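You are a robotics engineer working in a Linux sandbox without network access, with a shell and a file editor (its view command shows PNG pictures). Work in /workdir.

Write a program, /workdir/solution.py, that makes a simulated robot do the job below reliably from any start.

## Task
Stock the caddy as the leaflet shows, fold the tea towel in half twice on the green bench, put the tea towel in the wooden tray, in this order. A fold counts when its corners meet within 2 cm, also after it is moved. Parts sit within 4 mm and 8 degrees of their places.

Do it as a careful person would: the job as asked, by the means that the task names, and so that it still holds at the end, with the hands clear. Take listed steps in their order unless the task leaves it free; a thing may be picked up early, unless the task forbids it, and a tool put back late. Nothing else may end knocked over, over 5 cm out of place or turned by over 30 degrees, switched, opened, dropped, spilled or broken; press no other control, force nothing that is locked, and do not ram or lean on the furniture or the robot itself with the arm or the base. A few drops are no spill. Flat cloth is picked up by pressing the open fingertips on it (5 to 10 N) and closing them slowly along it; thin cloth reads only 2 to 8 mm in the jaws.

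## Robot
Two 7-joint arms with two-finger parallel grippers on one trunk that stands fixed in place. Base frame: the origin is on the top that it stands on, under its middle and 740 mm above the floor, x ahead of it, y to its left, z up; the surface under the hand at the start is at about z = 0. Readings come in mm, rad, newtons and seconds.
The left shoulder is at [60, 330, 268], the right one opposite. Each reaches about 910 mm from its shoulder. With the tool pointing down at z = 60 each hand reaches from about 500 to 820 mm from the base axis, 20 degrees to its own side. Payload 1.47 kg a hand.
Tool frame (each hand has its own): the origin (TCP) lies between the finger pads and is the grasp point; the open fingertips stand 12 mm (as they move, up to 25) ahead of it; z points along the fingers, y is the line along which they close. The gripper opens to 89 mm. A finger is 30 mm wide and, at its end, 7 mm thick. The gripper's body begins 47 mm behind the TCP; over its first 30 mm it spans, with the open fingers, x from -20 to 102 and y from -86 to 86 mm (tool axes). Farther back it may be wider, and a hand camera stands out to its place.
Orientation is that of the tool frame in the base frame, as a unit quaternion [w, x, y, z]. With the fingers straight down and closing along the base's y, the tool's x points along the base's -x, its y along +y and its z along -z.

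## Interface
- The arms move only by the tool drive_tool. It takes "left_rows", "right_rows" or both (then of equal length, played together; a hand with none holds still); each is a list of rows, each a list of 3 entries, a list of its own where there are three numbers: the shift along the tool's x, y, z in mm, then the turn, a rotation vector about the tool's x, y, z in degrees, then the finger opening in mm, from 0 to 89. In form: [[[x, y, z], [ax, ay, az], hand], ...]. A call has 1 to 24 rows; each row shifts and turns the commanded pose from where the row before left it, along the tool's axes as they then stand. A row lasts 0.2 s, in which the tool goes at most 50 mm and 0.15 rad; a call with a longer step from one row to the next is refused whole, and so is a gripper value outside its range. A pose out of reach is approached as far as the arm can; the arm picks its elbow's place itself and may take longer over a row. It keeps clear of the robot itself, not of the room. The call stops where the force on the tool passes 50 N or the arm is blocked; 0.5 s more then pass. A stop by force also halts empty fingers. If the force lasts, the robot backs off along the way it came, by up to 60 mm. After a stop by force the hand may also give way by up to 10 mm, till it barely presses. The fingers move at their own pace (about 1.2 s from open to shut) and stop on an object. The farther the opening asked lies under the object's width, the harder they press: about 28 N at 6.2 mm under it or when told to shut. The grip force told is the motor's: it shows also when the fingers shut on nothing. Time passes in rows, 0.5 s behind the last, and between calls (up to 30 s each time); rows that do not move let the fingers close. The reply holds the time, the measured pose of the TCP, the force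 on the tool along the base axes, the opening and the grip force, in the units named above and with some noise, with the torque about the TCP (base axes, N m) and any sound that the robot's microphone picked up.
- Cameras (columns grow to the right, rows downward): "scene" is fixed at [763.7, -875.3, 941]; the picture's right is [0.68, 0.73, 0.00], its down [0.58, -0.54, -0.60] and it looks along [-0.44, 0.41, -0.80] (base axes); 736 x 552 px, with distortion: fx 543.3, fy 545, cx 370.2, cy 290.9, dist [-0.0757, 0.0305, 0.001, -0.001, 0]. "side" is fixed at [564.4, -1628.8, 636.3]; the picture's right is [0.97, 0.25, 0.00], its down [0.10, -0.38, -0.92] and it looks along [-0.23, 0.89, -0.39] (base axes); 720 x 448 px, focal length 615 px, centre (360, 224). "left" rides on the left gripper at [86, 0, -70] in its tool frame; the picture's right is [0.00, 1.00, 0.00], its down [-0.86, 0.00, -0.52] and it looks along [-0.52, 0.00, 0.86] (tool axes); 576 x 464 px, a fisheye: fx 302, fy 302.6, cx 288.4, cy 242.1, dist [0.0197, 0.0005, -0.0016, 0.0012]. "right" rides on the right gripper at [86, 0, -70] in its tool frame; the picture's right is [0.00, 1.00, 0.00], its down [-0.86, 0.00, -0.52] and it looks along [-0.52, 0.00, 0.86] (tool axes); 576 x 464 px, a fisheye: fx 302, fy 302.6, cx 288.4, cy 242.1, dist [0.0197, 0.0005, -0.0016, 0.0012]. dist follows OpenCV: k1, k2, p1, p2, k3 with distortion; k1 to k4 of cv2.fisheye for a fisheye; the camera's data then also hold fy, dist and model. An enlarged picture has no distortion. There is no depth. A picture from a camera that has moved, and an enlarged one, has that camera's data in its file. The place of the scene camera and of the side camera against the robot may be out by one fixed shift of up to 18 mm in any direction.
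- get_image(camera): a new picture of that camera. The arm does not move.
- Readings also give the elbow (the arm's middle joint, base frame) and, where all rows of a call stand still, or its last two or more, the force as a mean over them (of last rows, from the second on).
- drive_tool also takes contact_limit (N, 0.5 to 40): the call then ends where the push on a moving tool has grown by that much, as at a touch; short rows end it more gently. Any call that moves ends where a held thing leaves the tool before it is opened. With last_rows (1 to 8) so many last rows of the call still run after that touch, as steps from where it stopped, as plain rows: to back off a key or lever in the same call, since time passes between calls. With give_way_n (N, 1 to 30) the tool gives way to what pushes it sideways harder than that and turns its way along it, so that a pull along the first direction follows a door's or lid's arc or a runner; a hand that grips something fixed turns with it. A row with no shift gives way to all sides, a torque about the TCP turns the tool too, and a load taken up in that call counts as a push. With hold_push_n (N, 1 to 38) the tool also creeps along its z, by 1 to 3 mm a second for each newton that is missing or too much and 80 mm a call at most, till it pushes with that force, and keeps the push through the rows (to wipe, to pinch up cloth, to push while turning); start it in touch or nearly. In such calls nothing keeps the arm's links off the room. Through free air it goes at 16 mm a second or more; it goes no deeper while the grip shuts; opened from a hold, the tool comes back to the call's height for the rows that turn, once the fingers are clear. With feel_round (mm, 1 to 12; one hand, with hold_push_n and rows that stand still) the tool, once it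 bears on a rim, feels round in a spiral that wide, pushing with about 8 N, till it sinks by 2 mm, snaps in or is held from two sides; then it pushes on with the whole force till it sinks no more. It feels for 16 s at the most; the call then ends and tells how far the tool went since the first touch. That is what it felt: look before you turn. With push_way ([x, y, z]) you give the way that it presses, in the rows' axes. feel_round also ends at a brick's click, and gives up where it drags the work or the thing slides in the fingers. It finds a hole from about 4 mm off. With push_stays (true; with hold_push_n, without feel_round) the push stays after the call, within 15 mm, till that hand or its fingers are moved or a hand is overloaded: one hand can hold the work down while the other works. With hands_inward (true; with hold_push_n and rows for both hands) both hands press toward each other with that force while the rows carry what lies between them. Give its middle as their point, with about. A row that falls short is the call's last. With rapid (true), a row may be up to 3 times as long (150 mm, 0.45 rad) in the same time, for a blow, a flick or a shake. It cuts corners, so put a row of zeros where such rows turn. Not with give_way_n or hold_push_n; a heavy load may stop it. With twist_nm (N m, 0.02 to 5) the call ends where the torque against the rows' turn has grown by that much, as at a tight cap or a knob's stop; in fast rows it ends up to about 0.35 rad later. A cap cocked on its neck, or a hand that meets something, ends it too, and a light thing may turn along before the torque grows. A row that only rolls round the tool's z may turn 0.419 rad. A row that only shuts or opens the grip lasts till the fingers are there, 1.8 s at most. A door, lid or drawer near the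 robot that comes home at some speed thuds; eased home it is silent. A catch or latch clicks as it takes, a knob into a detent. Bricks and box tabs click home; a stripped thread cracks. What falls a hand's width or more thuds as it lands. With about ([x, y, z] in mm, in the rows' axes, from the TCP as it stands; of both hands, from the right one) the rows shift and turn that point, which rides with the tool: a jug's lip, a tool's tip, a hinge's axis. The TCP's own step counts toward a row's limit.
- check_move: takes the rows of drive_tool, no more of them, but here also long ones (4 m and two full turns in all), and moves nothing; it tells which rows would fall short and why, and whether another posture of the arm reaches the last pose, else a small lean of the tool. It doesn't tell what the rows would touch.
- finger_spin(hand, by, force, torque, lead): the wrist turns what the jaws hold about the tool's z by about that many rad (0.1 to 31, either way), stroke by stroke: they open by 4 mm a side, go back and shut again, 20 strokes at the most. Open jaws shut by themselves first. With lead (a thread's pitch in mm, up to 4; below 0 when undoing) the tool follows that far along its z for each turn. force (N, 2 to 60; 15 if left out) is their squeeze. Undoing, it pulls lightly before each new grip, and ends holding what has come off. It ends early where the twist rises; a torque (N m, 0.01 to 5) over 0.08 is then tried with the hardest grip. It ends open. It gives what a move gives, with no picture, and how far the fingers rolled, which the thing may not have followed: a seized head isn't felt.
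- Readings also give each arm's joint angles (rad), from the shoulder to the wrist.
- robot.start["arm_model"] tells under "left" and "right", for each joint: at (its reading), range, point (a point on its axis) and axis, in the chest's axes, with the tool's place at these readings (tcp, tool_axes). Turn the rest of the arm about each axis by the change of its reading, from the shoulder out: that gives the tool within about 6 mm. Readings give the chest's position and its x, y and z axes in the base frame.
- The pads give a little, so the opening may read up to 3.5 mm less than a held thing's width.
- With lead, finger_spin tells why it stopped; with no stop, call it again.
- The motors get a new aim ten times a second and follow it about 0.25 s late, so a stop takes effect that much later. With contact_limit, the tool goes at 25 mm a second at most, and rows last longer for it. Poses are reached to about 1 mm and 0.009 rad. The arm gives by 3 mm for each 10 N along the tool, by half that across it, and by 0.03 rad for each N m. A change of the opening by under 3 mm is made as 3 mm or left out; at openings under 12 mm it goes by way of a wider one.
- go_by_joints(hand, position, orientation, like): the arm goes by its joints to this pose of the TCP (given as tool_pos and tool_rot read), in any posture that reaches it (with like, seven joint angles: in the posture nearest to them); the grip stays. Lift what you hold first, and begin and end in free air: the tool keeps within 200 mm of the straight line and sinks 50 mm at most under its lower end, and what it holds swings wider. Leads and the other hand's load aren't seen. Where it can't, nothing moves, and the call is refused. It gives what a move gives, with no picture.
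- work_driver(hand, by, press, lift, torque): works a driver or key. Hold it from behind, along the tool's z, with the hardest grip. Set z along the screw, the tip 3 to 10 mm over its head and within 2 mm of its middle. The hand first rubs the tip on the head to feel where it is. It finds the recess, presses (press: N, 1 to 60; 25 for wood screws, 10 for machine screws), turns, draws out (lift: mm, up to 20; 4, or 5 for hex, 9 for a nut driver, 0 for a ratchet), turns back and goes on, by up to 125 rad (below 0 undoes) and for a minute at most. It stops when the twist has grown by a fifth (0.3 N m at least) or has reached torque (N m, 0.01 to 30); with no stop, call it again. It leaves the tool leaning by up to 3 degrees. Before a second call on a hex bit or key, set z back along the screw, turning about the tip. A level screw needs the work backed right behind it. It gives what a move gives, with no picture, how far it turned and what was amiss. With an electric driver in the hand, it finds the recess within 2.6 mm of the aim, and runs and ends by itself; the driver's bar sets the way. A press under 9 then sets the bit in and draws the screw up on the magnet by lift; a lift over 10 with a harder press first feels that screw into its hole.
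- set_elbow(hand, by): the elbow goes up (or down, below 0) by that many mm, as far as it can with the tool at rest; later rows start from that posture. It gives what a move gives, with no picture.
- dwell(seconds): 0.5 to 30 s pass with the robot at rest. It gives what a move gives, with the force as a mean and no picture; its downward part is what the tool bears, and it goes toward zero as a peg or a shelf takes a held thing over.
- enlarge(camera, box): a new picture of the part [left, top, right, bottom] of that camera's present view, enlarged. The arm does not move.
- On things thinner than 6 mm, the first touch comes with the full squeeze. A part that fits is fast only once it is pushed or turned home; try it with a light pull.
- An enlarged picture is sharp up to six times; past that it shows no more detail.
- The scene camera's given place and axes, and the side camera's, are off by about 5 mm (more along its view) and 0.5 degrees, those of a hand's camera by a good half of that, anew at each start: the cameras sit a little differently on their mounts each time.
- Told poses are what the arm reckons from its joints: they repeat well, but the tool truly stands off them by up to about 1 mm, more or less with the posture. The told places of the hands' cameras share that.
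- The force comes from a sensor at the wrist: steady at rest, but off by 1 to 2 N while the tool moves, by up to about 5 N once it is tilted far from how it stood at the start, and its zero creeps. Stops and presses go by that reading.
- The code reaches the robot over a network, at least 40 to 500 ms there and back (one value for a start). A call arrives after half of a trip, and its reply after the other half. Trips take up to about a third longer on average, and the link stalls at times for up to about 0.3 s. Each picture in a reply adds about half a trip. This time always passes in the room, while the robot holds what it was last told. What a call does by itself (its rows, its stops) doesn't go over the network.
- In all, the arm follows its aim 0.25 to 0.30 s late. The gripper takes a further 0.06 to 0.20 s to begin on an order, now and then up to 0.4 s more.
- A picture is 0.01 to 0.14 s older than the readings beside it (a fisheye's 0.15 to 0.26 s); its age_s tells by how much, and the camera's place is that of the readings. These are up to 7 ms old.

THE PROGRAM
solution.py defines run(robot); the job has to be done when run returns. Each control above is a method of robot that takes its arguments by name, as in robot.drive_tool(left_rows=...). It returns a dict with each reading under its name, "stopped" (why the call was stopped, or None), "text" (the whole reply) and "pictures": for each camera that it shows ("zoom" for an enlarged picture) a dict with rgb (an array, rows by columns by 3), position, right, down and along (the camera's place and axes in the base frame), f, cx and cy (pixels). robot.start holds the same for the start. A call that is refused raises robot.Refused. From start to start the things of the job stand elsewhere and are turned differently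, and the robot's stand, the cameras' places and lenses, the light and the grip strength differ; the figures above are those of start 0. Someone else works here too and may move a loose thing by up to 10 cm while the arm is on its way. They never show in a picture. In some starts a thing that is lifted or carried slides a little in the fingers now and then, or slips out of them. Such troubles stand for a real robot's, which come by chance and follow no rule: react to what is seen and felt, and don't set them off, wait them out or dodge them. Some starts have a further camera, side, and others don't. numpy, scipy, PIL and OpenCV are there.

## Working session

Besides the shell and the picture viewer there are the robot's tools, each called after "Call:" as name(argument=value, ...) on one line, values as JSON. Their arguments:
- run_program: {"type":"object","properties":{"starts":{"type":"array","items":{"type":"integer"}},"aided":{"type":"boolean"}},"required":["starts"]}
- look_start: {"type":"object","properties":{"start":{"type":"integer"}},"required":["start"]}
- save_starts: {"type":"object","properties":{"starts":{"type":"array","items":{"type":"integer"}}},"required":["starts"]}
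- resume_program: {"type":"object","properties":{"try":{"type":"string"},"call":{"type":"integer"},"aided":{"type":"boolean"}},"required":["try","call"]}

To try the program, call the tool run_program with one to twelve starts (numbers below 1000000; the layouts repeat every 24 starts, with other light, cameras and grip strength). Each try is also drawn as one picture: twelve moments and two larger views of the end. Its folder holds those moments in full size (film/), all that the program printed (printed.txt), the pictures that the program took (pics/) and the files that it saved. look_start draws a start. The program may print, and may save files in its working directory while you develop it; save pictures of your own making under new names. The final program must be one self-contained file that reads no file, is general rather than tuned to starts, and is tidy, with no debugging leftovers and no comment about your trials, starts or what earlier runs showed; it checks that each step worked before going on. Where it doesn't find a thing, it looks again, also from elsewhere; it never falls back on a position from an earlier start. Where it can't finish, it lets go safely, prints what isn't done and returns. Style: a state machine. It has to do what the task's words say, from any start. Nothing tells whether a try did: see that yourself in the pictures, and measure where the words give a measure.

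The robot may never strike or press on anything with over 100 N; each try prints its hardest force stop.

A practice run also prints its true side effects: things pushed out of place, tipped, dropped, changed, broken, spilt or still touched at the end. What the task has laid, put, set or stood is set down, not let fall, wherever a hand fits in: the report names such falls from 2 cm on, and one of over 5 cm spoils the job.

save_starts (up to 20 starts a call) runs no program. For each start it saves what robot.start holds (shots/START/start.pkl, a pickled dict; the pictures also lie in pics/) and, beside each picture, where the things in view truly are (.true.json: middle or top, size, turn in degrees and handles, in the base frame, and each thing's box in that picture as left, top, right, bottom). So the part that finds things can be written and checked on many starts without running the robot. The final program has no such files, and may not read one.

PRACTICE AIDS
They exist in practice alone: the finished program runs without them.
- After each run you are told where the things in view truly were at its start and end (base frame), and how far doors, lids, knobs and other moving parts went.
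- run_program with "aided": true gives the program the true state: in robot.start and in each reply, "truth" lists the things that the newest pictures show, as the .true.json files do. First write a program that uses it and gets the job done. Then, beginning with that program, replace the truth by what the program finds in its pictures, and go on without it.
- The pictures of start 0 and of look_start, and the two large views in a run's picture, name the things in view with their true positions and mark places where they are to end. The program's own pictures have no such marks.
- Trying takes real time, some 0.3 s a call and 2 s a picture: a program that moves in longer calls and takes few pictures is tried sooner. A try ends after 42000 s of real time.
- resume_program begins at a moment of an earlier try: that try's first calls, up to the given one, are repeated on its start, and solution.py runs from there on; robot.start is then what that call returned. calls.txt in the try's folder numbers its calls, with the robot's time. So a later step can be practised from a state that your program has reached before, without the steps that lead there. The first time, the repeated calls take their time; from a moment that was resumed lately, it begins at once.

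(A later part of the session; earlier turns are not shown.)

```bash
cd /workdir && cat src/p6_find.py
```

```text
# --------------------------------------------------------------------------------- finding things

GOOD_FIT = 0.35                                 # on a scale from 0 to 1
RIGHT_SIDE = ((-200, -1100), (600, -100))       # areas: their least and their greatest x and y
MIDDLE = ((0, -700), (660, 300))
CELL = 2.0


def joined(pieces):
    """Pieces of an outline, each as (points, tangents, facing), as one."""
    return [np.concatenate([np.broadcast_to(piece[i], piece[0].shape[:1 if i == 2 else 2]) for piece in pieces])
            for i in range(3)]


def straight(start, end, count, facing=True):
    return start + np.outer(np.linspace(0.06, 0.94, count), end - start), unit(end - start), facing


def polygon(corners, count):
    return [straight(start, end, count) for start, end in zip(corners, np.roll(corners, -1, 0))]


def nudged(pose, values):
    """The pose shifted by the first three values and turned by the rest (degrees)."""
    return Pose(pose.p + values[:3], rotation(np.radians(values[3:6])) @ pose.R)


def agreement(pictures, patches, pose):
    return match(pictures, patches, pose.p[None], pose.R[None])[0]


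def caddy_patches(*groups_of_holes):
    top = grid(np.linspace(-0.48, 0.48, 13), (-0.45, 0.07, 0.45)) * CADDY_SIZE
    return [(("wood",), at_height(top, CADDY_TOP), UP)] + [
        (("dark wood",), np.vstack([(hole.x, hole.y, CADDY_TOP) + 0.5 * hole.radius * circle(4) for hole in holes]), UP)
        for holes in groups_of_holes]


def caddy_outline(caddy, eye, holes):
    corners = caddy.outer(at_height(CORNERS * CADDY_SIZE / 2, 0))
    pieces = []
    for start, end in zip(corners, np.roll(corners, -1, 0)):
        outward = unit(np.cross(end - start, UP)) @ (eye - start)
        pieces += [straight(start + CADDY_TOP * UP, end + CADDY_TOP * UP, 20, not -10 < outward < 25),
                   straight(start, end, 10, outward > 25)]
    for hole in holes:
        ring = circle(28) @ caddy.R.T
        pieces.append((mouth_of(caddy, hole) + hole.radius * ring, np.cross(UP, ring), True))
    return joined(pieces)


def fit_caddy(pictures, caddy, free_holes, reaches):
    """The caddy, fitted closer, and how well it then fits."""
    values, support = fit_edges(pictures, lambda values, picture: caddy_outline(
        nudged(caddy, values), picture.camera.p, free_holes), (5, 5, 1, 0.01, 0.01, 2), reaches)
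    caddy = nudged(caddy, values)
    return caddy, support * agreement(pictures, caddy_patches(), caddy)


def find_empty_caddy(pictures):
    patches = caddy_patches((BEAKER_HOLE, *BOTTLE_HOLES), BRUSH_HOLES)
    caddy, _ = search(pictures, patches, ORIGIN, RIGHT_SIDE, 12, range(0, 360, 6))
    return fit_caddy(pictures, caddy, HOLES, (12, 8, 5, 3))


def find_shifted_caddy(pictures, known, free_holes):
    area = (known.p[:2] - 130, known.p[:2] + 130)
    caddy, _ = search(pictures, caddy_patches(), known, area, 8, range(-60, 61, 6))
    return fit_caddy(pictures, caddy, free_holes, (15, 12, 8, 5, 3))


def calibrate(pictures, caddy):
    """Fits a hand camera's mount, and the caddy, to pictures taken from different sides."""
    caddy = caddy.raised(-caddy.p[2])

    def outline(values, picture):
        points, tangents, facing = caddy_outline(nudged(caddy, values), picture.camera.p, HOLES)
        return picture.camera.outer(nudged(ORIGIN, values[6:]).inner(picture.camera.inner(points))), tangents, facing

    values, support = fit_edges(pictures, outline, (10, 10, 0.01, 0.01, 0.01, 4, 3, 3, 3, 0.3, 0.3, 0.3),
                                (12, 8, 5, 3, 2, 1.5))
    return nudged(caddy, values), nudged(ORIGIN, values[6:]), support


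def part_outline(part, eye):
    kind, axis = part.kind, part.axis
    outward = eye - part.foot - ((eye - part.foot) @ axis) * axis
    front, distance = unit(outward + 1e-9), length(outward)
    side = np.cross(axis, front)
    ring = circle(40) @ np.array([front, side, axis])
    tangents, pieces = np.cross(axis, ring), []
    for start, end, radius, colour in kind.bands:
        cosine = min(radius / distance, 1)
        for sign in (-1, 1):
            offset = radius * (cosine * front + sign * np.sqrt(1 - cosine ** 2) * side)
            pieces.append(straight(part.at(start + 1) + offset, part.at(end - 3) + offset, int((end - start) / 3),
                                   cosine < 0.6 and colour not in (None, "wood")))
    for where, radius in kind.seams:
        points = part.at(where) + radius * ring
        pieces.append((points, tangents, (ring * unit(eye - points)).sum(1) > 0.15))
    for where, radius, rounding in kind.ends:
        sign = 1 if where else -1
        cores = part.at(where - sign * rounding) + (radius - rounding) * ring
        normals = unit(np.cross(tangents, eye - cores))
        normals *= np.sign(normals @ axis * sign)[:, None]
        pieces.append((cores + rounding * normals, tangents, (normals * ring).sum(1) > 0))
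    top = part.at(kind.height)
    pieces.append((top + kind.mouth * ring, tangents, kind.mouth > 0 and unit(eye - top) @ axis > 0.3))
    return joined(pieces)


def fit_part(pictures, part, reaches, spreads, axes=ORIGIN.R):
    """Fits a part to the pictures' edges; the spreads are along and about the axes (mm, degrees)."""
    def moved(values):
        axis = rotation(axes @ np.radians(values[3:])) @ part.axis
        return Part(part.kind, part.middle + axes @ values[:3] - axis * part.kind.height / 2, axis)

    values, support = fit_edges(pictures, lambda values, picture: part_outline(moved(values), picture.camera.p),
                                spreads, reaches)
    return moved(values), support


def part_patches(kind):
    """A part's colours, in a frame that lies in its foot and has z along it."""
    ring, patches = circle(8), {}
    for start, end, radius, colour in kind.bands:
        for where in np.linspace(start + 3, end - 3, 2 + int((end - start) / 25)):
            patches.setdefault(colour, []).append((where * UP + radius * ring, ring))
        if start == 0 or end == kind.height:
            patches[colour].append((bool(start) * end * UP + 0.7 * radius * ring, 0 * ring + (UP if start else -UP)))
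    if kind.mouth:
        patches[kind.colour].append((kind.height * UP + kind.mouth * ring, 0 * ring + UP))
    return [((colour,), *map(np.vstack, zip(*pieces))) for colour, pieces in patches.items() if colour]


def refit(pictures, part, reaches):
    """A part that stands or lies somewhere, fitted closer, and how well it then fits (0 to 1)."""
    rise, tilt = (0.7, 0.3) if part.lean < 5 else (5, 3)
    part, support = fit_part(pictures, part, reaches, (4, 4, rise, tilt, tilt, 5))
    return part, support * agreement(pictures, part_patches(part.kind), part.frame)


def find_part(pictures, kind, caddy):
    """The best match for a part that stands or lies on the bench, the brush rest or the caddy."""
    top = caddy_skin(caddy)[:, :2]
    bases = [(0, RIGHT_SIDE), (CADDY_TOP, (top.min(0), top.max(0)))] + [(REST_TOP, RIGHT_SIDE)] * (kind is BRUSH)
    found = []
    for height, area in bases:
        lying = (Pose((height + kind.radius) * UP, rotation(np.radians((0, 90, 0)))), range(0, 360, 12))
        for posture, turns in [lying] + [(ORIGIN.raised(height), range(1))] * (kind is not BRUSH):
            pose, _ = search(pictures, part_patches(kind), posture, area, 7, turns)
            found.append(refit(pictures, Part(kind, pose.p, pose.R[:, 2]), (6, 5, 4, 3, 2)))
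    return max(found, key=lambda fit: fit[1])


def fit_load(pictures, tool, load):
    """Where a part sits in the fingers, and how well it fits.

    A swing between the fingers hardly shows to the hand's camera, so it is believed only where
    it fits clearly better than a mere slide.
    """
    def best(starts, play):
        fits = [fit_part(pictures[-1:], start.carried_by(tool), reaches, (4, 4, 4, 2, play, 2), tool.R)
                for start in starts for reaches in ((2, 1, 0.7), (5, 4, 3, 2, 1, 0.7))]
        return max(fits, key=lambda fit: fit[1] - 0.03 * length(np.cross(tool.inner(fit[0].foot) - load.foot, load.axis)))

    def likeliest(swings):
        trials = [Pose(turn @ (load.foot - slid * load.axis) + (shifted, 0, 0), turn @ load.frame.R)
                  for turn in [rotation(np.radians((0, swung, 0))) for swung in swings]
                  for slid, shifted in itertools.product(range(-9, 25, 3), range(-12, 13, 3))]
        scores = match(pictures[:1], part_patches(load.kind), tool.outer([trial.p for trial in trials]),
                       tool.R @ np.array([trial.R for trial in trials]))
        return [Part(load.kind, trials[i].p, trials[i].R[:, 2]) for i in np.argsort(-scores)[:3]]

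    slid, swung = best([load] + likeliest([0]), 0.01), best([load] + likeliest(range(-24, 25, 3)), 3)
    part, support = swung if swung[1] > slid[1] + 0.1 else slid
    return part.relative_to(tool), support


def on_plan(points):
    """Points of the caddy's top, as they are drawn on the leaflet, in the leaflet's frame."""
    return SHEET.outer(at_height(PLAN_MIDDLE + PLAN_SCALE * np.asarray(points)[:, :2], 0))


def leaflet_patches():
    def ring(hole, radius):
        return on_plan((hole.x, hole.y, 0) + radius * circle(6))

    front, along = SHEET.R[:, 2], np.linspace(-205, 205, 12)
    return [(("blue",), ring(BEAKER_HOLE, 15), front),
            (("wood", "dark wood"), on_plan(grid(np.linspace(-110, 110, 6), (-47, 12, 47))), front),
            (("white",), SHEET.outer(at_height(grid(along, (5, 18, 145)), 0)), front),
            (("green", "wood", "dark wood"), at_height(grid(along, [-12]), 0), UP)]


def leaflet_outline(leaflet):
    page = SHEET.outer(at_height((CORNERS + (0, 1)) * SHEET_SIZE / 2, 0))
    return joined(polygon(leaflet.outer(page), 25) + polygon(leaflet.outer(on_plan(CORNERS * CADDY_SIZE / 2)), 15))


def fit_leaflet(pictures, leaflet, reaches):
    values, support = fit_edges(pictures, lambda values, _: leaflet_outline(nudged(leaflet, values)),
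                                (8, 8, 1, 0.01, 0.01, 3), reaches)
    leaflet = nudged(leaflet, values)
    return leaflet, support * agreement(pictures, leaflet_patches(), leaflet)


def find_leaflet(pictures):
    leaflet, _ = search(pictures, leaflet_patches(), ORIGIN, RIGHT_SIDE, 6, range(0, 360, 4))
    return fit_leaflet(pictures, leaflet, (15, 10, 6, 4, 3))


def read_plan(picture, leaflet):
    """The bottles in the order of their holes, as the leaflet's plan shows them; None if unclear."""
    shares = {}
    for hole, colour in itertools.product(BOTTLE_HOLES, BOTTLES):
        cells = picture.cells(leaflet.outer(on_plan((hole.x, hole.y, 0) + 14.5 * circle(40))))
        shares[hole, colour] = (picture.shows((colour,), cells) * picture.clear[cells]).mean()
    orders = sorted((sum(shares[pair] for pair in zip(BOTTLE_HOLES, order)), order)
                    for order in itertools.permutations(BOTTLES))
    return [BOTTLES[colour] for colour in orders[-1][1]] if orders[-1][0] > orders[-2][0] + 0.15 else None


def surroundings(size, distance):
    """Points all round a rectangle, at a distance outside it."""
    corners = at_height(CORNERS * (np.asarray(size) / 2 + distance), 0)
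    return joined(polygon(corners, 8))[0]


def tray_patches():
    return [(("wood", "dark wood"), surroundings(TRAY_SIZE, -3) + TRAY_TOP * UP, UP),
            (("green", "white", "red"), surroundings(TRAY_SIZE, 15) + TRAY_TOP * UP, UP)]


def fit_tray(pictures, tray, reaches):
    def outline(values, picture):
        pose, pieces = nudged(tray, values), []
        rim = pose.outer(at_height(CORNERS * TRAY_SIZE / 2, TRAY_TOP))
        for start, end in zip(rim, np.roll(rim, -1, 0)):
            pieces.append(straight(start, end, 20, np.cross(end - start, UP) @ (picture.camera.p - start) < 0))
        return joined(pieces + polygon(pose.outer(at_height(CORNERS * (vec(*TRAY_SIZE) / 2 - 5), TRAY_TOP)), 20))

    values, support = fit_edges(pictures, outline, (8, 8, 0.01, 0.01, 0.01, 3), reaches)
    tray = nudged(tray, values)
    return tray, support * agreement(pictures, tray_patches(), tray)


def find_tray(pictures):
    """The tray, with its x along its long side and away from the robot, and how well it fits."""
    tray, _ = search(pictures, tray_patches(), ORIGIN, MIDDLE, 6, range(-90, 90, 6))
    return fit_tray(pictures, tray, (8, 5, 3, 2))


def chart(pictures, height, *colour_sets):
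    """The middle of the bench from above, in cells: their points, and which show each set of colours."""
    xs, ys = [np.arange(low, high, CELL) for low, high in zip(*MIDDLE)]
    points = at_height(grid(xs, ys), height).reshape(len(xs), len(ys), 3)
    views = [(picture, picture.cells(points)) for picture in pictures]
    count = np.maximum(sum(picture.clear[cells] for picture, cells in views), 1)
    return points, *[sum(picture.shows(colours, cells) * picture.clear[cells] for picture, cells in views) > count / 2
                     for colours in colour_sets]


def grown(mask, distance):
    return ndimage.distance_transform_edt(~mask) * CELL <= distance


def largest(mask):
    labels, _ = ndimage.label(mask)
    return mask & (labels == np.bincount(labels[mask], minlength=1).argmax())


def find_front_edge(pictures):
    """A frame on the bench's front edge, with x pointing off the bench; None if it doesn't show."""
    points, green = chart(pictures, 0, ("green",))
    bench = largest(green)
    last = len(bench) - 1 - bench[::-1].argmax(0)
    rim = points[last, np.arange(len(last))][bench.any(0) & (last < len(bench) - 1)]
    if len(rim) < 100:
        return None
    slope, x = stats.siegelslopes(rim[:, 0], rim[:, 1])
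    ends = at_height([(x + slope * y, y) for y in rim[[0, -1], 1]], 0)
    (shift, turn), support = fit_edges(pictures, lambda values, _: joined(
        [straight(*nudged(ORIGIN, (values[0], 0, 0, 0, 0, values[1])).outer(ends), 80)]), (4, 1), (5, 3, 2))
    return level_pose(x + shift, 0, turn - np.degrees(slope)) if support > GOOD_FIT else None


def fit_towel(pictures, towel, reaches, stretch):
    def moved(values):
        return Cloth(nudged(towel.pose, np.r_[values[:2], 0, 0, 0, values[2]]), towel.size + values[3:])

    values, support = fit_edges(pictures, lambda values, _: joined(polygon(moved(values).corners, 30)),
                                (4, 4, 1, stretch, stretch), reaches)
    return moved(values), support


def towel_patches(towel, edge):
    """Cloth just inside the towel's outline, and none just outside it, as far as the bench goes."""
    inside, outside = [towel.pose.outer(surroundings(towel.size, distance)) for distance in (-10, 12)]
    return [(colours, points[edge.inner(points)[:, 0] < -10], UP)
            for colours, points in ((("white", "red"), inside), (("green", "wood", "dark wood"), outside))]


def find_towel(pictures, edge, height):
    """The towel, known by its red stripes; None unless it lies as a tidy rectangle."""
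    points, red, pale = chart(pictures, height, ("red",), ("white", "red", "black"))
    stripes = ndimage.binary_opening(red, np.ones((2, 2)))
    if stripes.sum() * CELL ** 2 < 1500:
        return None
    striped = largest(~grown(~grown(stripes, 30), 30))
    cloth = largest(striped | pale & grown(striped, 28) & (edge.inner(points)[..., 0] < -5))
    middle, size, angle = cv2.minAreaRect(points[cloth][:, :2].astype(np.float32))
    pose = level_pose(*middle, (angle + 90 * (size[1] > size[0]) + 45) % 180 - 45).raised(height)
    towel, _ = fit_towel(pictures, Cloth(pose, vec(max(size), min(size))), (7, 5, 4, 3), 6)
    return towel if cloth.sum() * CELL ** 2 > 0.85 * towel.size.prod() else None


def find_near_end(picture, expected, width):
    """The near end of the towel while its far end is lifted, and how well it fits."""
    def brink(distance):
        x, y = -distance, width / 2 + distance
        corners = at_height([(60, -y), (x, -y), (x, y), (60, y)], 0)
        return [straight(*corners[[i, i + 1]], 20 if i == 1 else 10) for i in range(3)]

    def outline(values, _):
        points, tangents, facing = joined(brink(0))
        return nudged(end, values).outer(points), tangents @ end.R.T, facing

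    patches = [(("white", "red"), joined(brink(-5))[0], UP), (("green",), joined(brink(5))[0], UP)]
    end, _ = search([picture], patches, expected, (expected.p[:2] - 50, expected.p[:2] + 50), 3, range(-6, 7, 3))
    end = nudged(end, fit_edges([picture], outline, (4, 4, 0.01, 0.01, 0.01, 2), (6, 4, 3, 2))[0])
    return end, agreement([picture], patches, end)
```

```bash
cd /workdir && cat src/p7_stock.py
```

```text
# --------------------------------------------------------------------------- stocking the caddy

HAND = "right"
LEFT_HALF_TURNED = Pose(vec(510, 70, 270), hanging(-90))        # its wrist turns this way round only
LEFT_AT_REST = Pose(vec(530, 220, 230), hanging(0))
HOME = Pose(vec(370, -690, 340), hanging(0, 4, 0))
HOME_JOINTS = (0.42, 0.65, -1.7, 1.6, 0.51, 1.67, -1.28)        # the elbow is swung forward
TURNED_LOOKOUTS = [Pose(vec(210, -690, 320), hanging(180)), Pose(vec(290, -760, 300), hanging(-90))]
LOOKOUTS = [HOME, *[Pose(vec(x, y, 330), hanging(side)) for x, y, side in (
    (390, -540, 0), (300, -820, 0), (220, -680, 0), (460, -720, 0), (380, -340, 0), (290, -760, -90))]]
SHIFTS_AT_THE_RIM = (0, 0, 1.2, -1.2, 0, 2.4, -2.4, 3.6)        # along the camera's line of sight


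class Stage:
    """A part of the job as a state machine. Each state returns the next one, and the last None."""

    def __init__(self, arms, eyes, kinematics):
        self.arms, self.eyes, self.kinematics = arms, eyes, kinematics

    def obstacles(self):
        raise NotImplementedError

    def travel(self, goal, opening=89):
        """Takes the empty hand to a pose by a free way, if there is one."""
        here = self.arms.pose(HAND)
        if length(here.p - goal.p) < 5 and length(turn_of(here.R.T @ goal.R)) < 0.03:
            return True
        found = route(self.kinematics, self.arms.joints(HAND), here, goal, self.arms.opening[HAND], self.obstacles())
        if found:
            late = np.arange(len(found[0])) >= len(found[0]) // 2
            self.arms.follow({HAND: found[0]}, np.where(late, opening, self.arms.opening[HAND]))
        return bool(found)

    def look_round(self, lookouts):
        """Yields the views gathered so far, from one lookout after the other."""
        views = []
        for pose in lookouts:
            if self.travel(pose):
                views.append(self.eyes.look())
                yield views


class Stocking(Stage):
    def __init__(self, arms, eyes, kinematics):
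        super().__init__(arms, eyes, kinematics)
        self.caddy = self.leaflet = None
        self.plan = {}          # the kind of part for each hole, in the leaflet's order of steps
        self.filled = []        # holes that have their part
        self.loose = []         # parts that are not in the caddy
        self.snags = []         # points at which the fingers met something unforeseen
        self.part = self.hole = self.foot = self.grasp = self.load = self.way = None
        self.width, self.misses = 0.0, 0

    # ---- what is known of the bench

    @property
    def free_holes(self):
        return [hole for hole in HOLES if hole not in self.filled]

    def parts(self, but=None):
        stocked = [seated(self.plan[hole], self.caddy, hole) for hole in self.filled]
        return stocked + [part for part in self.loose if part is not but]

    def obstacles(self, but=None):
        fixed = [caddy_skin(self.caddy), leaflet_skin(self.leaflet)] if self.leaflet else [np.zeros((0, 3))]
        return np.vstack(fixed + self.snags + [part.skin() for part in self.parts(but)])

    def unhidden(self, views, part):
        """The views without what stands in front of this part."""
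        def in_front(view):
            return [other.skin() for other in self.parts()
                    if 12 < length(other.middle - part.middle)
                    and length((other.middle - view.camera.p)[:2]) < length((part.middle - view.camera.p)[:2])
                    and other.lean < 30]

        return [view.without(in_front(view)) for view in views]

    def is_stocked(self, views, hole):
        wanted = seated(self.plan[hole].beyond(hole.depth + 2), self.caddy, hole)
        views = self.unhidden(views, wanted)
        part, support = fit_part(views, wanted, (5, 4, 3, 2), (1.5, 1.5, 2, 1.5, 1.5, 0.01))
        fit = support * agreement(views, part_patches(part.kind), part.frame)
        return fit > GOOD_FIT * (0.6 if hole in self.filled else 1.3) and length(part.foot - wanted.foot) < 5

    def take_stock(self, views):
        """Finds the caddy and all parts anew; tells the names of those that the views don't show."""
        bare = [view.without([part.skin() for part in self.parts()]) for view in views]
        caddy, fit = fit_caddy(bare, self.caddy, self.free_holes, (6, 4, 3, 2))
        if fit < GOOD_FIT:
            caddy, fit = find_shifted_caddy(views, self.caddy, self.free_holes)
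        if fit < GOOD_FIT:
            return ["caddy"]
        self.caddy = caddy
        filled = [hole for hole in self.plan if self.is_stocked(views, hole)]
        wanted, loose = [kind for hole, kind in self.plan.items() if hole not in filled], []
        for known in self.loose:
            part, fit = refit(self.unhidden(views, known), known, (5, 4, 3, 2))
            if fit > GOOD_FIT and part.kind in wanted:
                wanted.remove(part.kind)
                loose.append(part)
        for kind in list(wanted) if len(views) > 1 else ():
            twins = [part for part in loose + [seated(self.plan[h], caddy, h) for h in filled] if part.kind is kind]
            part, fit = find_part([view.without([twin.skin() for twin in twins]) for view in views], kind, caddy)
            if fit > GOOD_FIT:
                wanted.remove(kind)
                loose.append(part)
        if not wanted:
            self.filled, self.loose = filled, loose
        return [kind.name for kind in wanted]

    def free_spots(self, part):
        """Places on the open bench where this part would be out of the way."""
        spots = at_height(grid(np.arange(240, 470, 25), np.arange(-940, -540, 25)), 0)
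        room = np.linalg.norm(spots[:, None, :2] - self.obstacles()[:, :2], axis=2).min(1)
        merit = np.minimum(room, 130) - 0.05 * np.linalg.norm(spots - part.foot, axis=1)
        return [spots[i] for i in np.argsort(-merit)[:3] if room[i] > 70]

    # ---- moves

    def go_home(self):
        if self.travel(HOME):
            self.arms.take_posture(HAND, HOME_JOINTS)

    def holds_part(self):
        return self.load is not None and abs(self.arms.gap(HAND) - self.width) < 4

    def check_hold(self):
        if not self.holds_part():
            raise Trouble(f"the {self.part.kind.name} is not in the fingers")

    def look_at_load(self, also=()):
        """Measures how the part sits in the fingers; gives the pictures, which also show points."""
        view, tool = self.eyes.look(), self.arms.pose(HAND)
        pictures = [view, self.eyes.zoom(view, np.vstack([self.load.carried_by(tool).skin(), *also]))]
        load, fit = fit_load(pictures, tool, self.load)
        self.check_hold()
        if fit < GOOD_FIT:
            raise Trouble(f"the {load.kind.name} can't be made out in the fingers")
        self.load = load
        return [picture.without([part.skin() for part in [load.carried_by(tool), *self.parts(self.part)]])
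                for picture in pictures]

    def let_go(self):
        self.arms.grip(HAND, self.width + 8)
        self.load = None
        self.arms.move(HAND, *way_off(self.arms.pose(HAND))[1:], step=20)

    def take_on(self, errands, hole):
        """Plans the best of these errands, each a part and the point for its foot, if one works."""
        choice = choose_grasp(self.kinematics, self.arms.joints(HAND), self.arms.pose(HAND),
                              [(part, foot, self.obstacles(part)) for part, foot in errands])
        if choice:
            self.part, self.foot, self.grasp, self.way = choice
            self.hole, self.misses, self.width = hole, 0, grip_width(self.part.relative_to(self.grasp))
        return bool(choice)

    # ---- states

    def get_bearings(self):
        """Finds the leaflet and the caddy, on which the camera's mount is measured as well."""
        self.arms.move("left", LEFT_HALF_TURNED, LEFT_AT_REST)
        self.eyes.mount = ORIGIN
        for views in self.look_round(TURNED_LOOKOUTS + LOOKOUTS):
            if len(views) > len(TURNED_LOOKOUTS):
                caddy, mount, fit = calibrate(views, find_empty_caddy(views)[0])
                views = [Picture(view.data, mount, view.covers) for view in views]
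                leaflet, leaflet_fit = find_leaflet(views)
                if min(fit, leaflet_fit) > GOOD_FIT:
                    self.caddy, self.leaflet, self.eyes.mount = caddy, leaflet, mount
                    self.go_home()
                    return self.read_leaflet
        raise Trouble("the caddy or the leaflet is not to be seen")

    def read_leaflet(self):
        plan = self.leaflet.outer(on_plan(CORNERS * CADDY_SIZE / 2))
        for views in self.look_round([Pose(vec(360, plan[:, 1].mean() + aside, 320), hanging(0, 8, 0))
                                      for aside in (0, -80, 80)]):
            close = self.eyes.zoom(views[-1], plan)
            bottles = read_plan(close, fit_leaflet([close], self.leaflet, (6, 4, 2))[0])
            if bottles:
                self.plan = {**dict.fromkeys(BRUSH_HOLES[::-1], BRUSH), BEAKER_HOLE: BEAKER,
                             **dict(zip(BOTTLE_HOLES, bottles))}
                return self.survey
        raise Trouble("the plan on the leaflet can't be read")

    def survey(self):
        missing = ["way to a lookout"]
        self.go_home()
        for views in self.look_round(LOOKOUTS):
            missing = self.take_stock(views)
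            if not missing:
                return self.choose if self.free_holes else None
        raise Trouble("not found: " + ", ".join(missing))

    def choose(self):
        """Plans the next part's way into the caddy; failing that, makes room for it."""
        self.go_home()
        kind = next(kind for hole, kind in self.plan.items() if hole not in self.filled)
        parts = [part for part in self.loose if part.kind is kind]
        for hole in [hole for hole in self.plan if self.plan[hole] is kind and hole not in self.filled]:
            if self.take_on([(part, seated(kind, self.caddy, hole).foot) for part in parts], hole):
                return self.approach

        def distance(other):
            return distance_to_line(other.skin(), parts[0].foot, parts[0].at(kind.height + 100))

        near = [other for other in self.loose if other.kind not in (kind, BRUSH) and distance(other) < 100]
        for other in sorted(near, key=distance) + parts * (kind is not BRUSH):
            if self.take_on([(other, spot) for spot in self.free_spots(other)], None):
                return self.approach
        self.snags = []
        raise Trouble(f"there is no way to bring the {kind.name} into the caddy")

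    def approach(self):
        """Goes over the part and makes sure where it is."""
        self.arms.follow({HAND: self.way}, self.width + JAW_PLAY)
        view = self.eyes.look()
        part, support = fit_part([self.eyes.zoom(view, self.part.skin())], self.part, (6, 5, 3, 2, 1), (4, 4, 3, 2, 2, 3))
        if support * agreement([view], part_patches(part.kind), part.frame) < GOOD_FIT:
            raise Trouble(f"the {part.kind.name} is no longer where it was seen")
        turn = rotation(swing(self.part.axis, part.axis)) if part.lean > 3 else np.eye(3)
        self.grasp = Pose(part.middle + turn @ (self.grasp.p - self.part.middle), turn @ self.grasp.R)
        self.loose = [part if other is self.part else other for other in self.loose]
        self.part = part
        return self.pick

    def pick(self):
        self.arms.move(HAND, over(self.grasp, APPROACH - 15), step=15)
        if self.arms.feel(HAND, self.grasp, 5, 6) > 5:
            opening = self.arms.gap(HAND)
            self.snags.append(self.arms.pose(HAND).outer([(0, side * (opening / 2 + 4), fingertip(opening))
                                                          for side in (-1, 1)]))
            raise Trouble(f"the fingers met something on their way to the {self.part.kind.name}")
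        self.arms.grip(HAND, self.width - 7)
        self.load = self.part.relative_to(self.grasp)
        self.check_hold()
        self.arms.move(HAND, lifted(self.grasp, self.load), step=15)
        self.look_at_load()
        return self.carry

    def carry(self):
        obstacles = self.obstacles(self.part)
        way = way_to_land(self.kinematics, self.arms.joints(HAND), self.arms.pose(HAND), self.load,
                          landings(self.load, self.foot, obstacles, LEAST_ROOM / 3), obstacles)
        if way is None:
            raise Trouble(f"there is no way to set the {self.part.kind.name} down as it is held")
        self.arms.follow({HAND: way})
        return self.line_up if self.hole else self.set_aside

    def set_aside(self):
        self.look_at_load()
        landing = standing(self.load, self.foot, self.arms.pose(HAND).R)
        self.arms.move(HAND, landing.raised(50), landing.raised(20), step=10)
        self.arms.feel(HAND, landing.raised(-2), 2, 4)
        self.loose = [Part(part.kind, self.foot, UP) if part is self.part else part for part in self.loose]
        self.let_go()
        return self.survey

    def line_up(self):
        """Sees the part and its hole in the same pictures, and brings the one over the other."""
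        pictures = self.look_at_load([mouth_of(self.caddy, self.hole) + self.hole.radius * circle(8)])
        caddy, fit = fit_caddy(pictures, self.caddy, self.free_holes, (6, 4, 3, 2, 1))
        if fit < GOOD_FIT:
            raise Trouble("the caddy is no longer where it was seen")
        self.caddy, self.foot = caddy, seated(self.part.kind, caddy, self.hole).foot
        here = self.arms.pose(HAND)
        held, landing = self.load.carried_by(here), standing(self.load, self.foot, here.R)
        if held.lean > 6:
            self.arms.move(HAND, here.raised(20))
            return self.carry
        if held.lean > 2:
            self.arms.move(HAND, above(landing, self.load), step=5)
            return self.line_up
        self.arms.move(HAND, landing.raised(self.hole.depth + 5), step=5)
        return self.insert

    def insert(self):
        """Lowers the part into its hole, gently at the rim; from there it goes back up."""
        here, depth = self.arms.pose(HAND), self.hole.depth
        sight = heading(angle_of(self.foot - here.outer(vec(86, 0, -70))))
        landing = standing(self.load, self.foot + SHIFTS_AT_THE_RIM[self.misses] * sight, here.R)
        way = stepped([here, landing.raised(depth + 2.5), landing.raised(depth - 8)], 1.0)
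        self.arms.play({HAND: way}, contact_limit=3)
        left = length(self.arms.pose(HAND).p - landing.p)
        if left < depth - 4.5 and self.holds_part():
            left = self.arms.feel(HAND, self.arms.pose(HAND).raised(-left), 3, 7)
        self.check_hold()
        if left < 8:
            return self.release
        self.arms.move(HAND, above(self.arms.pose(HAND), self.load), step=5)
        self.misses += 1
        if self.misses == len(SHIFTS_AT_THE_RIM):
            raise Trouble(f"the {self.part.kind.name} does not go into its hole")
        return self.line_up

    def release(self):
        self.loose = [part for part in self.loose if part is not self.part]
        self.filled.append(self.hole)
        self.snags = []
        self.let_go()
        return self.survey

    def recover(self):
        """Puts a part that is still held back where it was, and gets the hand clear."""
        here = self.arms.pose(HAND)
        if self.holds_part():
            self.arms.move(HAND, here.raised(max(0.0, 70 - self.load.carried_by(here).foot[2])), step=15)
            back = route(self.kinematics, self.arms.joints(HAND), self.arms.pose(HAND), lifted(self.grasp, self.load),
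                         self.width, self.obstacles(self.part), self.load)
            if back:
                self.arms.follow({HAND: back[0]})
            self.arms.feel(HAND, self.grasp if back else self.arms.pose(HAND).raised(-200), 3, 5)
            self.let_go()
        elif here.p[2] < 200:
            if self.load:
                self.arms.grip(HAND, self.width + 8)
            self.arms.move(HAND, over(here, 200 - here.p[2]), step=20)
        self.load = None
        return self.survey if self.plan else self.get_bearings
```

```bash
cd /workdir && cat src/p8_fold.py src/p9_run.py dev/log.py dev/mk2.sh dev/brief.sh
```

```text
# ---------------------------------------------------------------------------- folding the towel

ELBOW_UP_JOINTS = (-0.9, 0.0, 0.1, 1.7, -0.1, 1.5, -0.8)
PINCH_JOINTS = (0.42, -0.6, -0.8, 2.78, -0.55, 0.93, -1.48)     # the elbow is clear of the wall
TOWEL_LOOKOUTS = [Pose(vec(x, y, 330), hanging(0)) for x, y in ((380, -290), (440, -170), (400, -420), (420, 0))]
PINCH_OPENING = 50.0
PINCH_BIAS = 5.5            # the upper layer comes out longer by about twice this
OVERHANG = 29.0             # of an end over the bench's edge, so that a finger gets under it
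BITE = 22.0                 # how much of such an end the fingers take
SCOOP_LEAN = 42.0
CLOTH_GAPS = (0.9, 10.0)    # what the shut jaws read with cloth in them

# The two hands swing the hanging towel through a quarter turn along this bow, on which both arms
# reach: x, y and angle of the line between their fingertips, and each wrist's lean.
BOW = ((430, -275, -16, 0, 0), (470, -230, -34, 4, 0), (480, -185, -52, 10, 8), (455, -150, -70, 16, 18),
       (395, -170, -86, 22, 26))


def pair(station, span, opening):
    """Both tools' poses at a station: (x, y, angle, left lean, right lean, z) of their fingertips."""
    x, y, angle, *leans, z = station
    return {hand: fingertips_at(vec(x, y, z) + sign * span / 2 * heading(angle + 90),
                                hanging(angle + 90, lean, angle + 180), opening)
            for hand, sign, lean in zip(HANDS, (1, -1), leans)}


def scoop(frame, x, z, lean, opening=0.0):
    """The tool pose, closing along a frame's x, that has the outer fingertip at this x and z."""
    axes = frame.R @ hanging(-90, lean, 0)
    return fingertips_at(frame.outer(vec(x, 0, z)) + opening / 2 * axes[:, 1], axes, opening)


class Folding(Stage):
    """The first fold is draped from both hands so that one end of the strip juts over the bench's
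    edge. There one hand can take all layers between its fingers, for the second fold and again
    for the way into the tray."""

    def __init__(self, stocking):
        super().__init__(stocking.arms, stocking.eyes, stocking.kinematics)
        self.fixtures = stocking.obstacles()
        self.edge = self.tray = self.towel = self.open_size = self.station = None
        self.folds, self.bite = 0, BITE

    def obstacles(self):
        return self.fixtures

    @property
    def span(self):
        """How far apart the two hands pinch."""
        return 0.745 * self.open_size[0]

    @property
    def brink(self):
        """A frame along the towel's middle line, where that crosses the bench's edge."""
        along = self.towel.pose.R[:, 0]
        distance = self.edge.inner(self.towel.pose.p)[0] / (along @ self.edge.R[:, 0])
        return level_pose(*(self.towel.pose.p - distance * along)[:2], angle_of(along))

    def count_folds(self, towel):
        """How often a towel of this outline is folded, corner on corner; None if it is none such."""
        for folds, shares in enumerate(((1, 1), (1, 0.5), (0.5, 0.5))):
            excess = towel.size - self.open_size * shares
            if excess.max() < 10 and excess.min() > -20:
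                return folds
        return None

    def is_in_tray(self, towel):
        return (np.abs(self.tray.inner(towel.corners)[:, :2]) < vec(*TRAY_SIZE) / 2).all()

    def check_hold(self, *hands):
        for hand in hands:
            if not CLOTH_GAPS[0] < self.arms.gap(hand) < CLOTH_GAPS[1]:
                raise Trouble(f"the towel is not in the {hand} hand's fingers")

    def move_both(self, stations, step, opening=0.0):
        ways = {hand: [] for hand in HANDS}
        for start, end in zip([self.station, *stations], stations):
            first, last = pair(start, self.span, opening), pair(end, self.span, opening)
            count = max(rows_needed(first[hand], last[hand], step, 0.08) for hand in HANDS)
            for station in np.linspace(start, end, count + 1)[1:]:
                for hand, pose in pair(station, self.span, opening).items():
                    ways[hand].append(pose)
        self.station = stations[-1]
        self.arms.follow(ways)

    def grip_overhang(self, opening):
        """Gets one finger under the end that juts over the bench's edge, and shuts the fingers."""
        brink = self.brink
        jut = brink.inner(self.towel.end(1).p)[0]
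        if not 14 < jut < 60:
            raise Trouble("the towel's end does not jut over the bench's edge as it has to")
        if not self.travel(scoop(brink, jut + 16, 110, 10, opening), opening):
            raise Trouble("there is no way to the towel's end")
        self.arms.move(HAND, scoop(brink, jut + 16, 50, SCOOP_LEAN, opening), step=30)
        if agreement([self.eyes.look()], towel_patches(self.towel, brink), ORIGIN) < 0.7:
            raise Trouble("the towel is no longer where it was seen")
        self.arms.move(HAND, scoop(brink, jut + 8, -22, SCOOP_LEAN, opening), step=25)
        x = max(jut - BITE, 6)
        short = self.arms.feel(HAND, scoop(brink, x, -23, SCOOP_LEAN, opening), 5, 6)
        x += short + 4 if short > 2.5 else 0
        self.arms.move(HAND, *[scoop(brink, x, z, SCOOP_LEAN, opening) for z in (-20, 12)], step=7)
        openings = np.r_[np.linspace(opening, 0, 8)[1:], 0, 0, 0]
        self.arms.follow({HAND: [scoop(brink, x, 12, SCOOP_LEAN, gap) for gap in openings]}, openings)
        self.check_hold(HAND)
        self.bite = jut - x

    def slip_off(self, opening, aside):
        """Opens the fingers a little and draws them off the cloth along their length."""
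        here = self.arms.pose(HAND)
        self.arms.follow({HAND: [here] * 3}, np.linspace(0, opening, 4)[1:])
        self.arms.move(HAND, here.backed(45).moved(aside), step=10)
        self.arms.move(HAND, self.arms.pose(HAND).raised(70))

    # ---- states

    def begin(self):
        if self.travel(HOME):
            self.arms.take_posture(HAND, ELBOW_UP_JOINTS)
        return self.look_over

    def look_over(self):
        """Sees how far the towel has come, and goes on from there."""
        lookouts, problem = TOWEL_LOOKOUTS[min(self.folds, 1):], "there is no way to a lookout"
        for views in self.look_round(lookouts):
            self.edge = find_front_edge(views) or self.edge
            tray, fit = fit_tray(views, self.tray, (4, 3, 2)) if self.tray else (None, 0)
            if fit < GOOD_FIT:
                tray, fit = find_tray(views)
            towel = self.edge and find_towel(views, self.edge, 2 + 2 * self.folds)
            if fit < GOOD_FIT or not towel:
                problem = "the tray is not to be seen" if towel else "the towel is not seen to lie flat"
                continue
            self.tray, self.towel = tray, towel
            if self.open_size is None:
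                self.open_size = towel.size
            if self.count_folds(towel) is None:
                problem = "the towel's corners do not meet"
                continue
            self.folds = self.count_folds(towel)
            return (self.pinch, self.pull_out, None if self.is_in_tray(towel) else self.lift_out)[self.folds]
        raise Trouble(problem)

    def pinch(self):
        """Pinches the open towel up with both hands, on the line of the first fold."""
        def station(z):
            angle = angle_of(self.towel.pose.R[:, 0]) - 90
            return vec(*(self.towel.pose.p + PINCH_BIAS * heading(angle))[:2], angle, 0, 0, z)

        self.station = station(110) + (35, 0, 0, 0, 0, 0)
        high = pair(self.station, self.span, PINCH_OPENING)
        if not self.travel(high[HAND], PINCH_OPENING):
            raise Trouble("there is no way to the towel")
        self.arms.take_posture(HAND, PINCH_JOINTS, 0.1)
        self.arms.move("left", high["left"].moved(vec(80, 60, 70)), high["left"], opening=PINCH_OPENING)
        self.towel, fit = fit_towel([self.eyes.look()], self.towel, (5, 4, 3), 0.01)
        if fit < GOOD_FIT:
            raise Trouble("the towel is no longer where it was seen")
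        self.move_both([station(40), station(10)], 30, PINCH_OPENING)
        self.move_both([station(1)], 5, PINCH_OPENING)
        openings = np.r_[[PINCH_OPENING] * 2, np.linspace(PINCH_OPENING, 0, 9), 0, 0, 0, 0]
        self.arms.play({hand: [self.arms.pose(hand).backed(fingertip(gap) - fingertip(PINCH_OPENING))
                               for gap in openings] for hand in HANDS}, openings, hold_push_n=8)
        self.arms.follow({hand: [self.arms.pose(hand).raised(height) for height in (7, 14)] for hand in HANDS})
        self.check_hold(*HANDS)
        self.station = station(14)
        return self.drape

    def drape(self):
        """Lifts the towel till its halves hang together, and lays them down beside the tray."""
        half = self.open_size[1] / 2
        y = min(self.tray.outer(at_height(CORNERS * TRAY_SIZE / 2, 0))[:, 1].min() - half - 17, -240)
        x = self.edge.outer(vec(OVERHANG + 2 - self.open_size[0] / 2, y + half / 2, 0))[0]
        turn = angle_of(self.edge.R[:, 0]) - 90
        lift = [self.station + (8, 0, 0, 0, 0, 41), vec(*(self.station[:3] + BOW[0][:3]) / 2, 0, 0, half - 32)]
        self.move_both(lift + [vec(*point, half - 8) for point in BOW] + [vec(x, y - 5, turn, 22, 28, half - 10)], 22)
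        self.check_hold(*HANDS)
        self.move_both([vec(x, y, turn, 22, 28, half - 19), vec(x, y + 0.44 * half, turn, 20, 22, half / 2),
                        vec(x, y + half - 21, turn, 16, 16, 12)], 12)
        openings = (8, 16, 24)
        self.arms.follow({hand: [pair(self.station, self.span, gap)[hand] for gap in openings] for hand in HANDS},
                         openings)
        self.move_both([self.station + (0, 18, 0, 0, 0, 58), self.station + (60, 10, 0, -8, -8, 98)], 35, 24)
        self.arms.move("left", LEFT_AT_REST)
        self.folds = 1
        return self.look_over

    def pull_out(self):
        """Takes the strip's far end and draws it out, till the second fold will jut out in turn."""
        self.grip_overhang(72)
        brink, strip = self.brink, self.open_size[0]
        near = OVERHANG + 8 - strip / 2
        far = near + strip - self.bite - 47
        self.arms.move(HAND, *[scoop(brink, *point) for point in (
            (38, 35, 30), (far - 50, 75, 14), (far - 8, 98, 5), (far, 98, 5))], step=16)
        self.arms.move(HAND, *[scoop(brink, near + share * strip, height * strip, lean) for share, height, lean in (
            (0.68, 0.365, 0), (0.49, 0.415, -6), (0.31, 0.345, -10))], step=18)
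        self.check_hold(HAND)
        self.towel = Cloth(brink.moved(brink.R @ vec(near + strip / 2, 0, 2)), vec(strip, self.towel.size[1]))
        return self.fold_back

    def fold_back(self):
        """Lays the end that is held on the other one."""
        end, fit = find_near_end(self.eyes.look(), self.towel.end(-1), self.towel.size[1])
        if fit < 0.6:
            raise Trouble("the towel's other end is not to be seen")
        end, x = end.raised(-end.p[2]), self.bite - 2
        self.arms.move(HAND, *[scoop(end, x + out, z, -15) for out, z in ((48, 75), (10, 30), (0, 12))], step=12)
        self.slip_off(16, -8 * end.R[:, 0])
        self.folds = 2
        return self.look_over

    def lift_out(self):
        """Takes the folded towel by its fold, and lifts it till it hangs."""
        self.grip_overhang(82)
        packet = self.towel.size[0]
        self.arms.move(HAND, *[scoop(self.brink, *point) for point in (
            (-3, 55, 30), (-50, 0.7 * packet, 15), (-100, packet + 3, 5), (-130, packet + 23, 0))], step=20)
        return self.lay_in_tray

    def lay_in_tray(self):
        packet = self.towel.size[0]
        self.arms.move(HAND, scoop(self.tray, -20, packet + 23, 8), scoop(self.tray, -88, packet + 18, 12), step=20)
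        self.check_hold(HAND)
        view = self.eyes.look()
        tray, fit = fit_tray([view], self.tray, (4, 3, 2))
        if fit < GOOD_FIT:
            self.tray, fit = find_tray([view])
            if fit < GOOD_FIT:
                raise Trouble("the tray is no longer to be seen")
            return self.lay_in_tray
        self.arms.move(HAND, *[scoop(tray, *point) for point in (
            (-108, packet - 7, 14), (-38, 0.63 * packet, 22), (40, 57, SCOOP_LEAN), (65, 42, SCOOP_LEAN))], step=12)
        self.slip_off(22, 5 * tray.R[:, 0])
        return self.look_over

    def recover(self):
        """Lowers what is still held onto the bench, lets go of it and gets the hands clear."""
        shut = [hand for hand in HANDS if self.arms.gap(hand) < CLOTH_GAPS[1]]
        for hand in shut:
            here = self.arms.pose(hand)
            inward = min(0.0, -20 - self.edge.inner(here.p)[0]) * self.edge.R[:, 0]
            if here.p[2] > 70:
                self.arms.move(hand, here.moved(inward), step=20)
                self.arms.feel(hand, here.moved(inward).raised(50 - here.p[2]), 5, 6)
            self.arms.grip(hand, 30)
        for hand in HANDS:
            here = self.arms.pose(hand)
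            if here.p[2] < 150:
                self.arms.move(hand, here.backed(45), here.backed(45).raised(150 - here.p[2]), step=20)
        self.arms.move("left", LEFT_AT_REST)
        return self.look_over
# ------------------------------------------------------------------------------------- the job

def work_through(state, recover, robot, patience):
    """Runs a state machine to its end; tells whether it got there before its patience ran out."""
    for _ in range(40 * patience):
        try:
            state = state()
        except (Trouble, robot.Refused) as trouble:
            print(f"{state.__name__}: {trouble}")
            patience -= 1
            if patience < -1:
                break
            state = recover
        else:
            if state is None:
                return True
            if patience < 0:
                break
    return False


def run(robot):
    arms = Arms(robot)
    eyes = Eyes(robot, arms)
    stocking = Stocking(arms, eyes, Kinematics(robot.start, HAND))
    if not work_through(stocking.get_bearings, stocking.recover, robot, 12):
        print("Not done: the caddy is not stocked, and the tea towel is neither folded nor in the tray.")
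        return
    folding = Folding(stocking)
    if not work_through(folding.begin, folding.recover, robot, 6):
        print("Not done: the tea towel is not " + ("in the tray." if folding.folds == 2 else "folded twice and in the tray."))

# ---- dev logging
import pickle as _pk, builtins as _b
def log(*a):
    with open('log.txt', 'a') as f: _b.print(*a, file=f)
print = lambda *a: log('## PRINT', *a)
np.set_printoptions(suppress=True, precision=2, linewidth=200)
SHOTS = []; CTX = {}
def _rec(robot, name):
    f = getattr(robot, name)
    def g(**k):
        r = f(**k); A = CTX.get('arms')
        if name in ('get_image', 'enlarge'):
            T = r.get('truth'); T = T['things'] if isinstance(T, dict) else T
            ps = [{k: v for k, v in p.items() if k != 'rgb'} for p in r['pictures'].values()]
            if name == 'enlarge' and SHOTS and k['camera'] == 'right': SHOTS[-1]['pics'] += ps
            elif k['camera'] == 'right':
                J = CTX.get('job'); m = CTX['eyes'].mount
                SHOTS.append(dict(tag=CTX.get('state'), truth=T, reading={k: v for k, v in A.reading.items() if k not in ('truth', 'pictures')}, pics=ps, mount=(m.p, m.R), job=_pk.dumps(plain({k: v for k, v in vars(J).items() if k not in ('arms', 'eyes', 'kinematics', 'way')}))))
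            _pk.dump(SHOTS, open('shots.pkl', 'wb')); log('   pic', len(SHOTS)-1, name)
        else:
            hs = [h for h in HANDS if h+'_rows' in k or k.get('hand') == h]
            log('  ', name[:5], r['clock'], *['%s n%d %s F%s g%s(%s) q%s' % (h[0], len(k.get(h+'_rows', [])), r[h+'_tool_pos'], r[h+'_wrist_force'], r[h+'_finger_gap'], r[h+'_finger_force'], np.round(r[h+'_joint angles'], 1).tolist()) for h in hs], (r['stopped'] or '')[:90], 'HEARD' if 'heard' in r['text'] else '')
        return r
    return g
def plain(x):
    if isinstance(x, Pose): return ('Pose', x.p, x.R)
    if isinstance(x, Part): return ('Part', x.kind.name, x.foot, x.axis)
    if isinstance(x, Hole): return ('Hole', HOLES.index(x))
    if isinstance(x, Kind): return ('Kind', x.name)
    if isinstance(x, dict): return {plain(k): plain(v) for k, v in x.items()}
    if isinstance(x, list): return [plain(v) for v in x]
    return x if isinstance(x, (int, float, str, np.ndarray, type(None), tuple)) else None
class Spy:
    def __init__(s, robot):
        s.start, s.Refused = robot.start, robot.Refused
        for n in ('drive_tool', 'go_by_joints', 'get_image', 'enlarge', 'dwell', 'set_elbow'): setattr(s, n, _rec(robot, n))
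def _state(cls, n):
    f = getattr(cls, n)
    def g(self):
        CTX.update(state=n, job=self, arms=self.arms, eyes=self.eyes); log('>>', n, self.arms.reading['clock'], getattr(getattr(getattr(self, 'part', None), 'kind', None), 'name', '') if n in ('approach', 'insert', 'set_aside') else '')
        return f(self)
    g.__name__ = n; setattr(cls, n, g)
for _c in [globals()[n] for n in ('Stocking', 'Folding') if n in globals()]:
    _names = list(vars(_c)); _first = _names.index('get_bearings' if _c.__name__ == 'Stocking' else 'look_over')
    for _n in _names[_first:]:
        if not _n.startswith('_'): _state(_c, _n)
def _tell(n, show):
    f = globals()[n]
    def g(*a):
        r = f(*a); log('     ', n, *show(r, a)); return r
    globals()[n] = g
_tell('fit_load', lambda r, a: (r[0].foot, r[0].axis, 'd', r[0].foot-a[2].foot, '%.1fdeg fit %.2f' % (angle_between(r[0].axis, a[2].axis), r[1])))
_tell('fit_caddy', lambda r, a: (r[0].p, 'd', r[0].p-a[1].p, 'fit %.2f' % r[1]))
_tell('find_part', lambda r, a: (r[0].kind.name, r[0].middle, '%.0fdeg fit %.2f' % (r[0].lean, r[1])))
_tell('calibrate', lambda r, a: (r[1].p, np.degrees(turn_of(r[1].R)), r[2]))
_run = run
def run(robot):
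    _run(Spy(robot)); log('## END')
#!/bin/bash
# mk2.sh files...  (src parts + dev files)
cd /workdir; cat src/p*.py > solution.py; for f in "$@"; do cat dev/$f >> solution.py; done; python3 -m py_compile solution.py
#!/bin/bash
# brief.sh run-prefix
for d in /workdir/runs/$1_*; do echo "== $d"; grep -E '^(>>|##)' $d/log.txt | awk '/^##/{printf "\n%s\n",$0; next}{s=$2; if(s=="approach") printf "\n[%s %s %s] ",$3,$4,$5; else printf "%s ",substr(s,1,4)}' | cut -c1-260; echo; done
```

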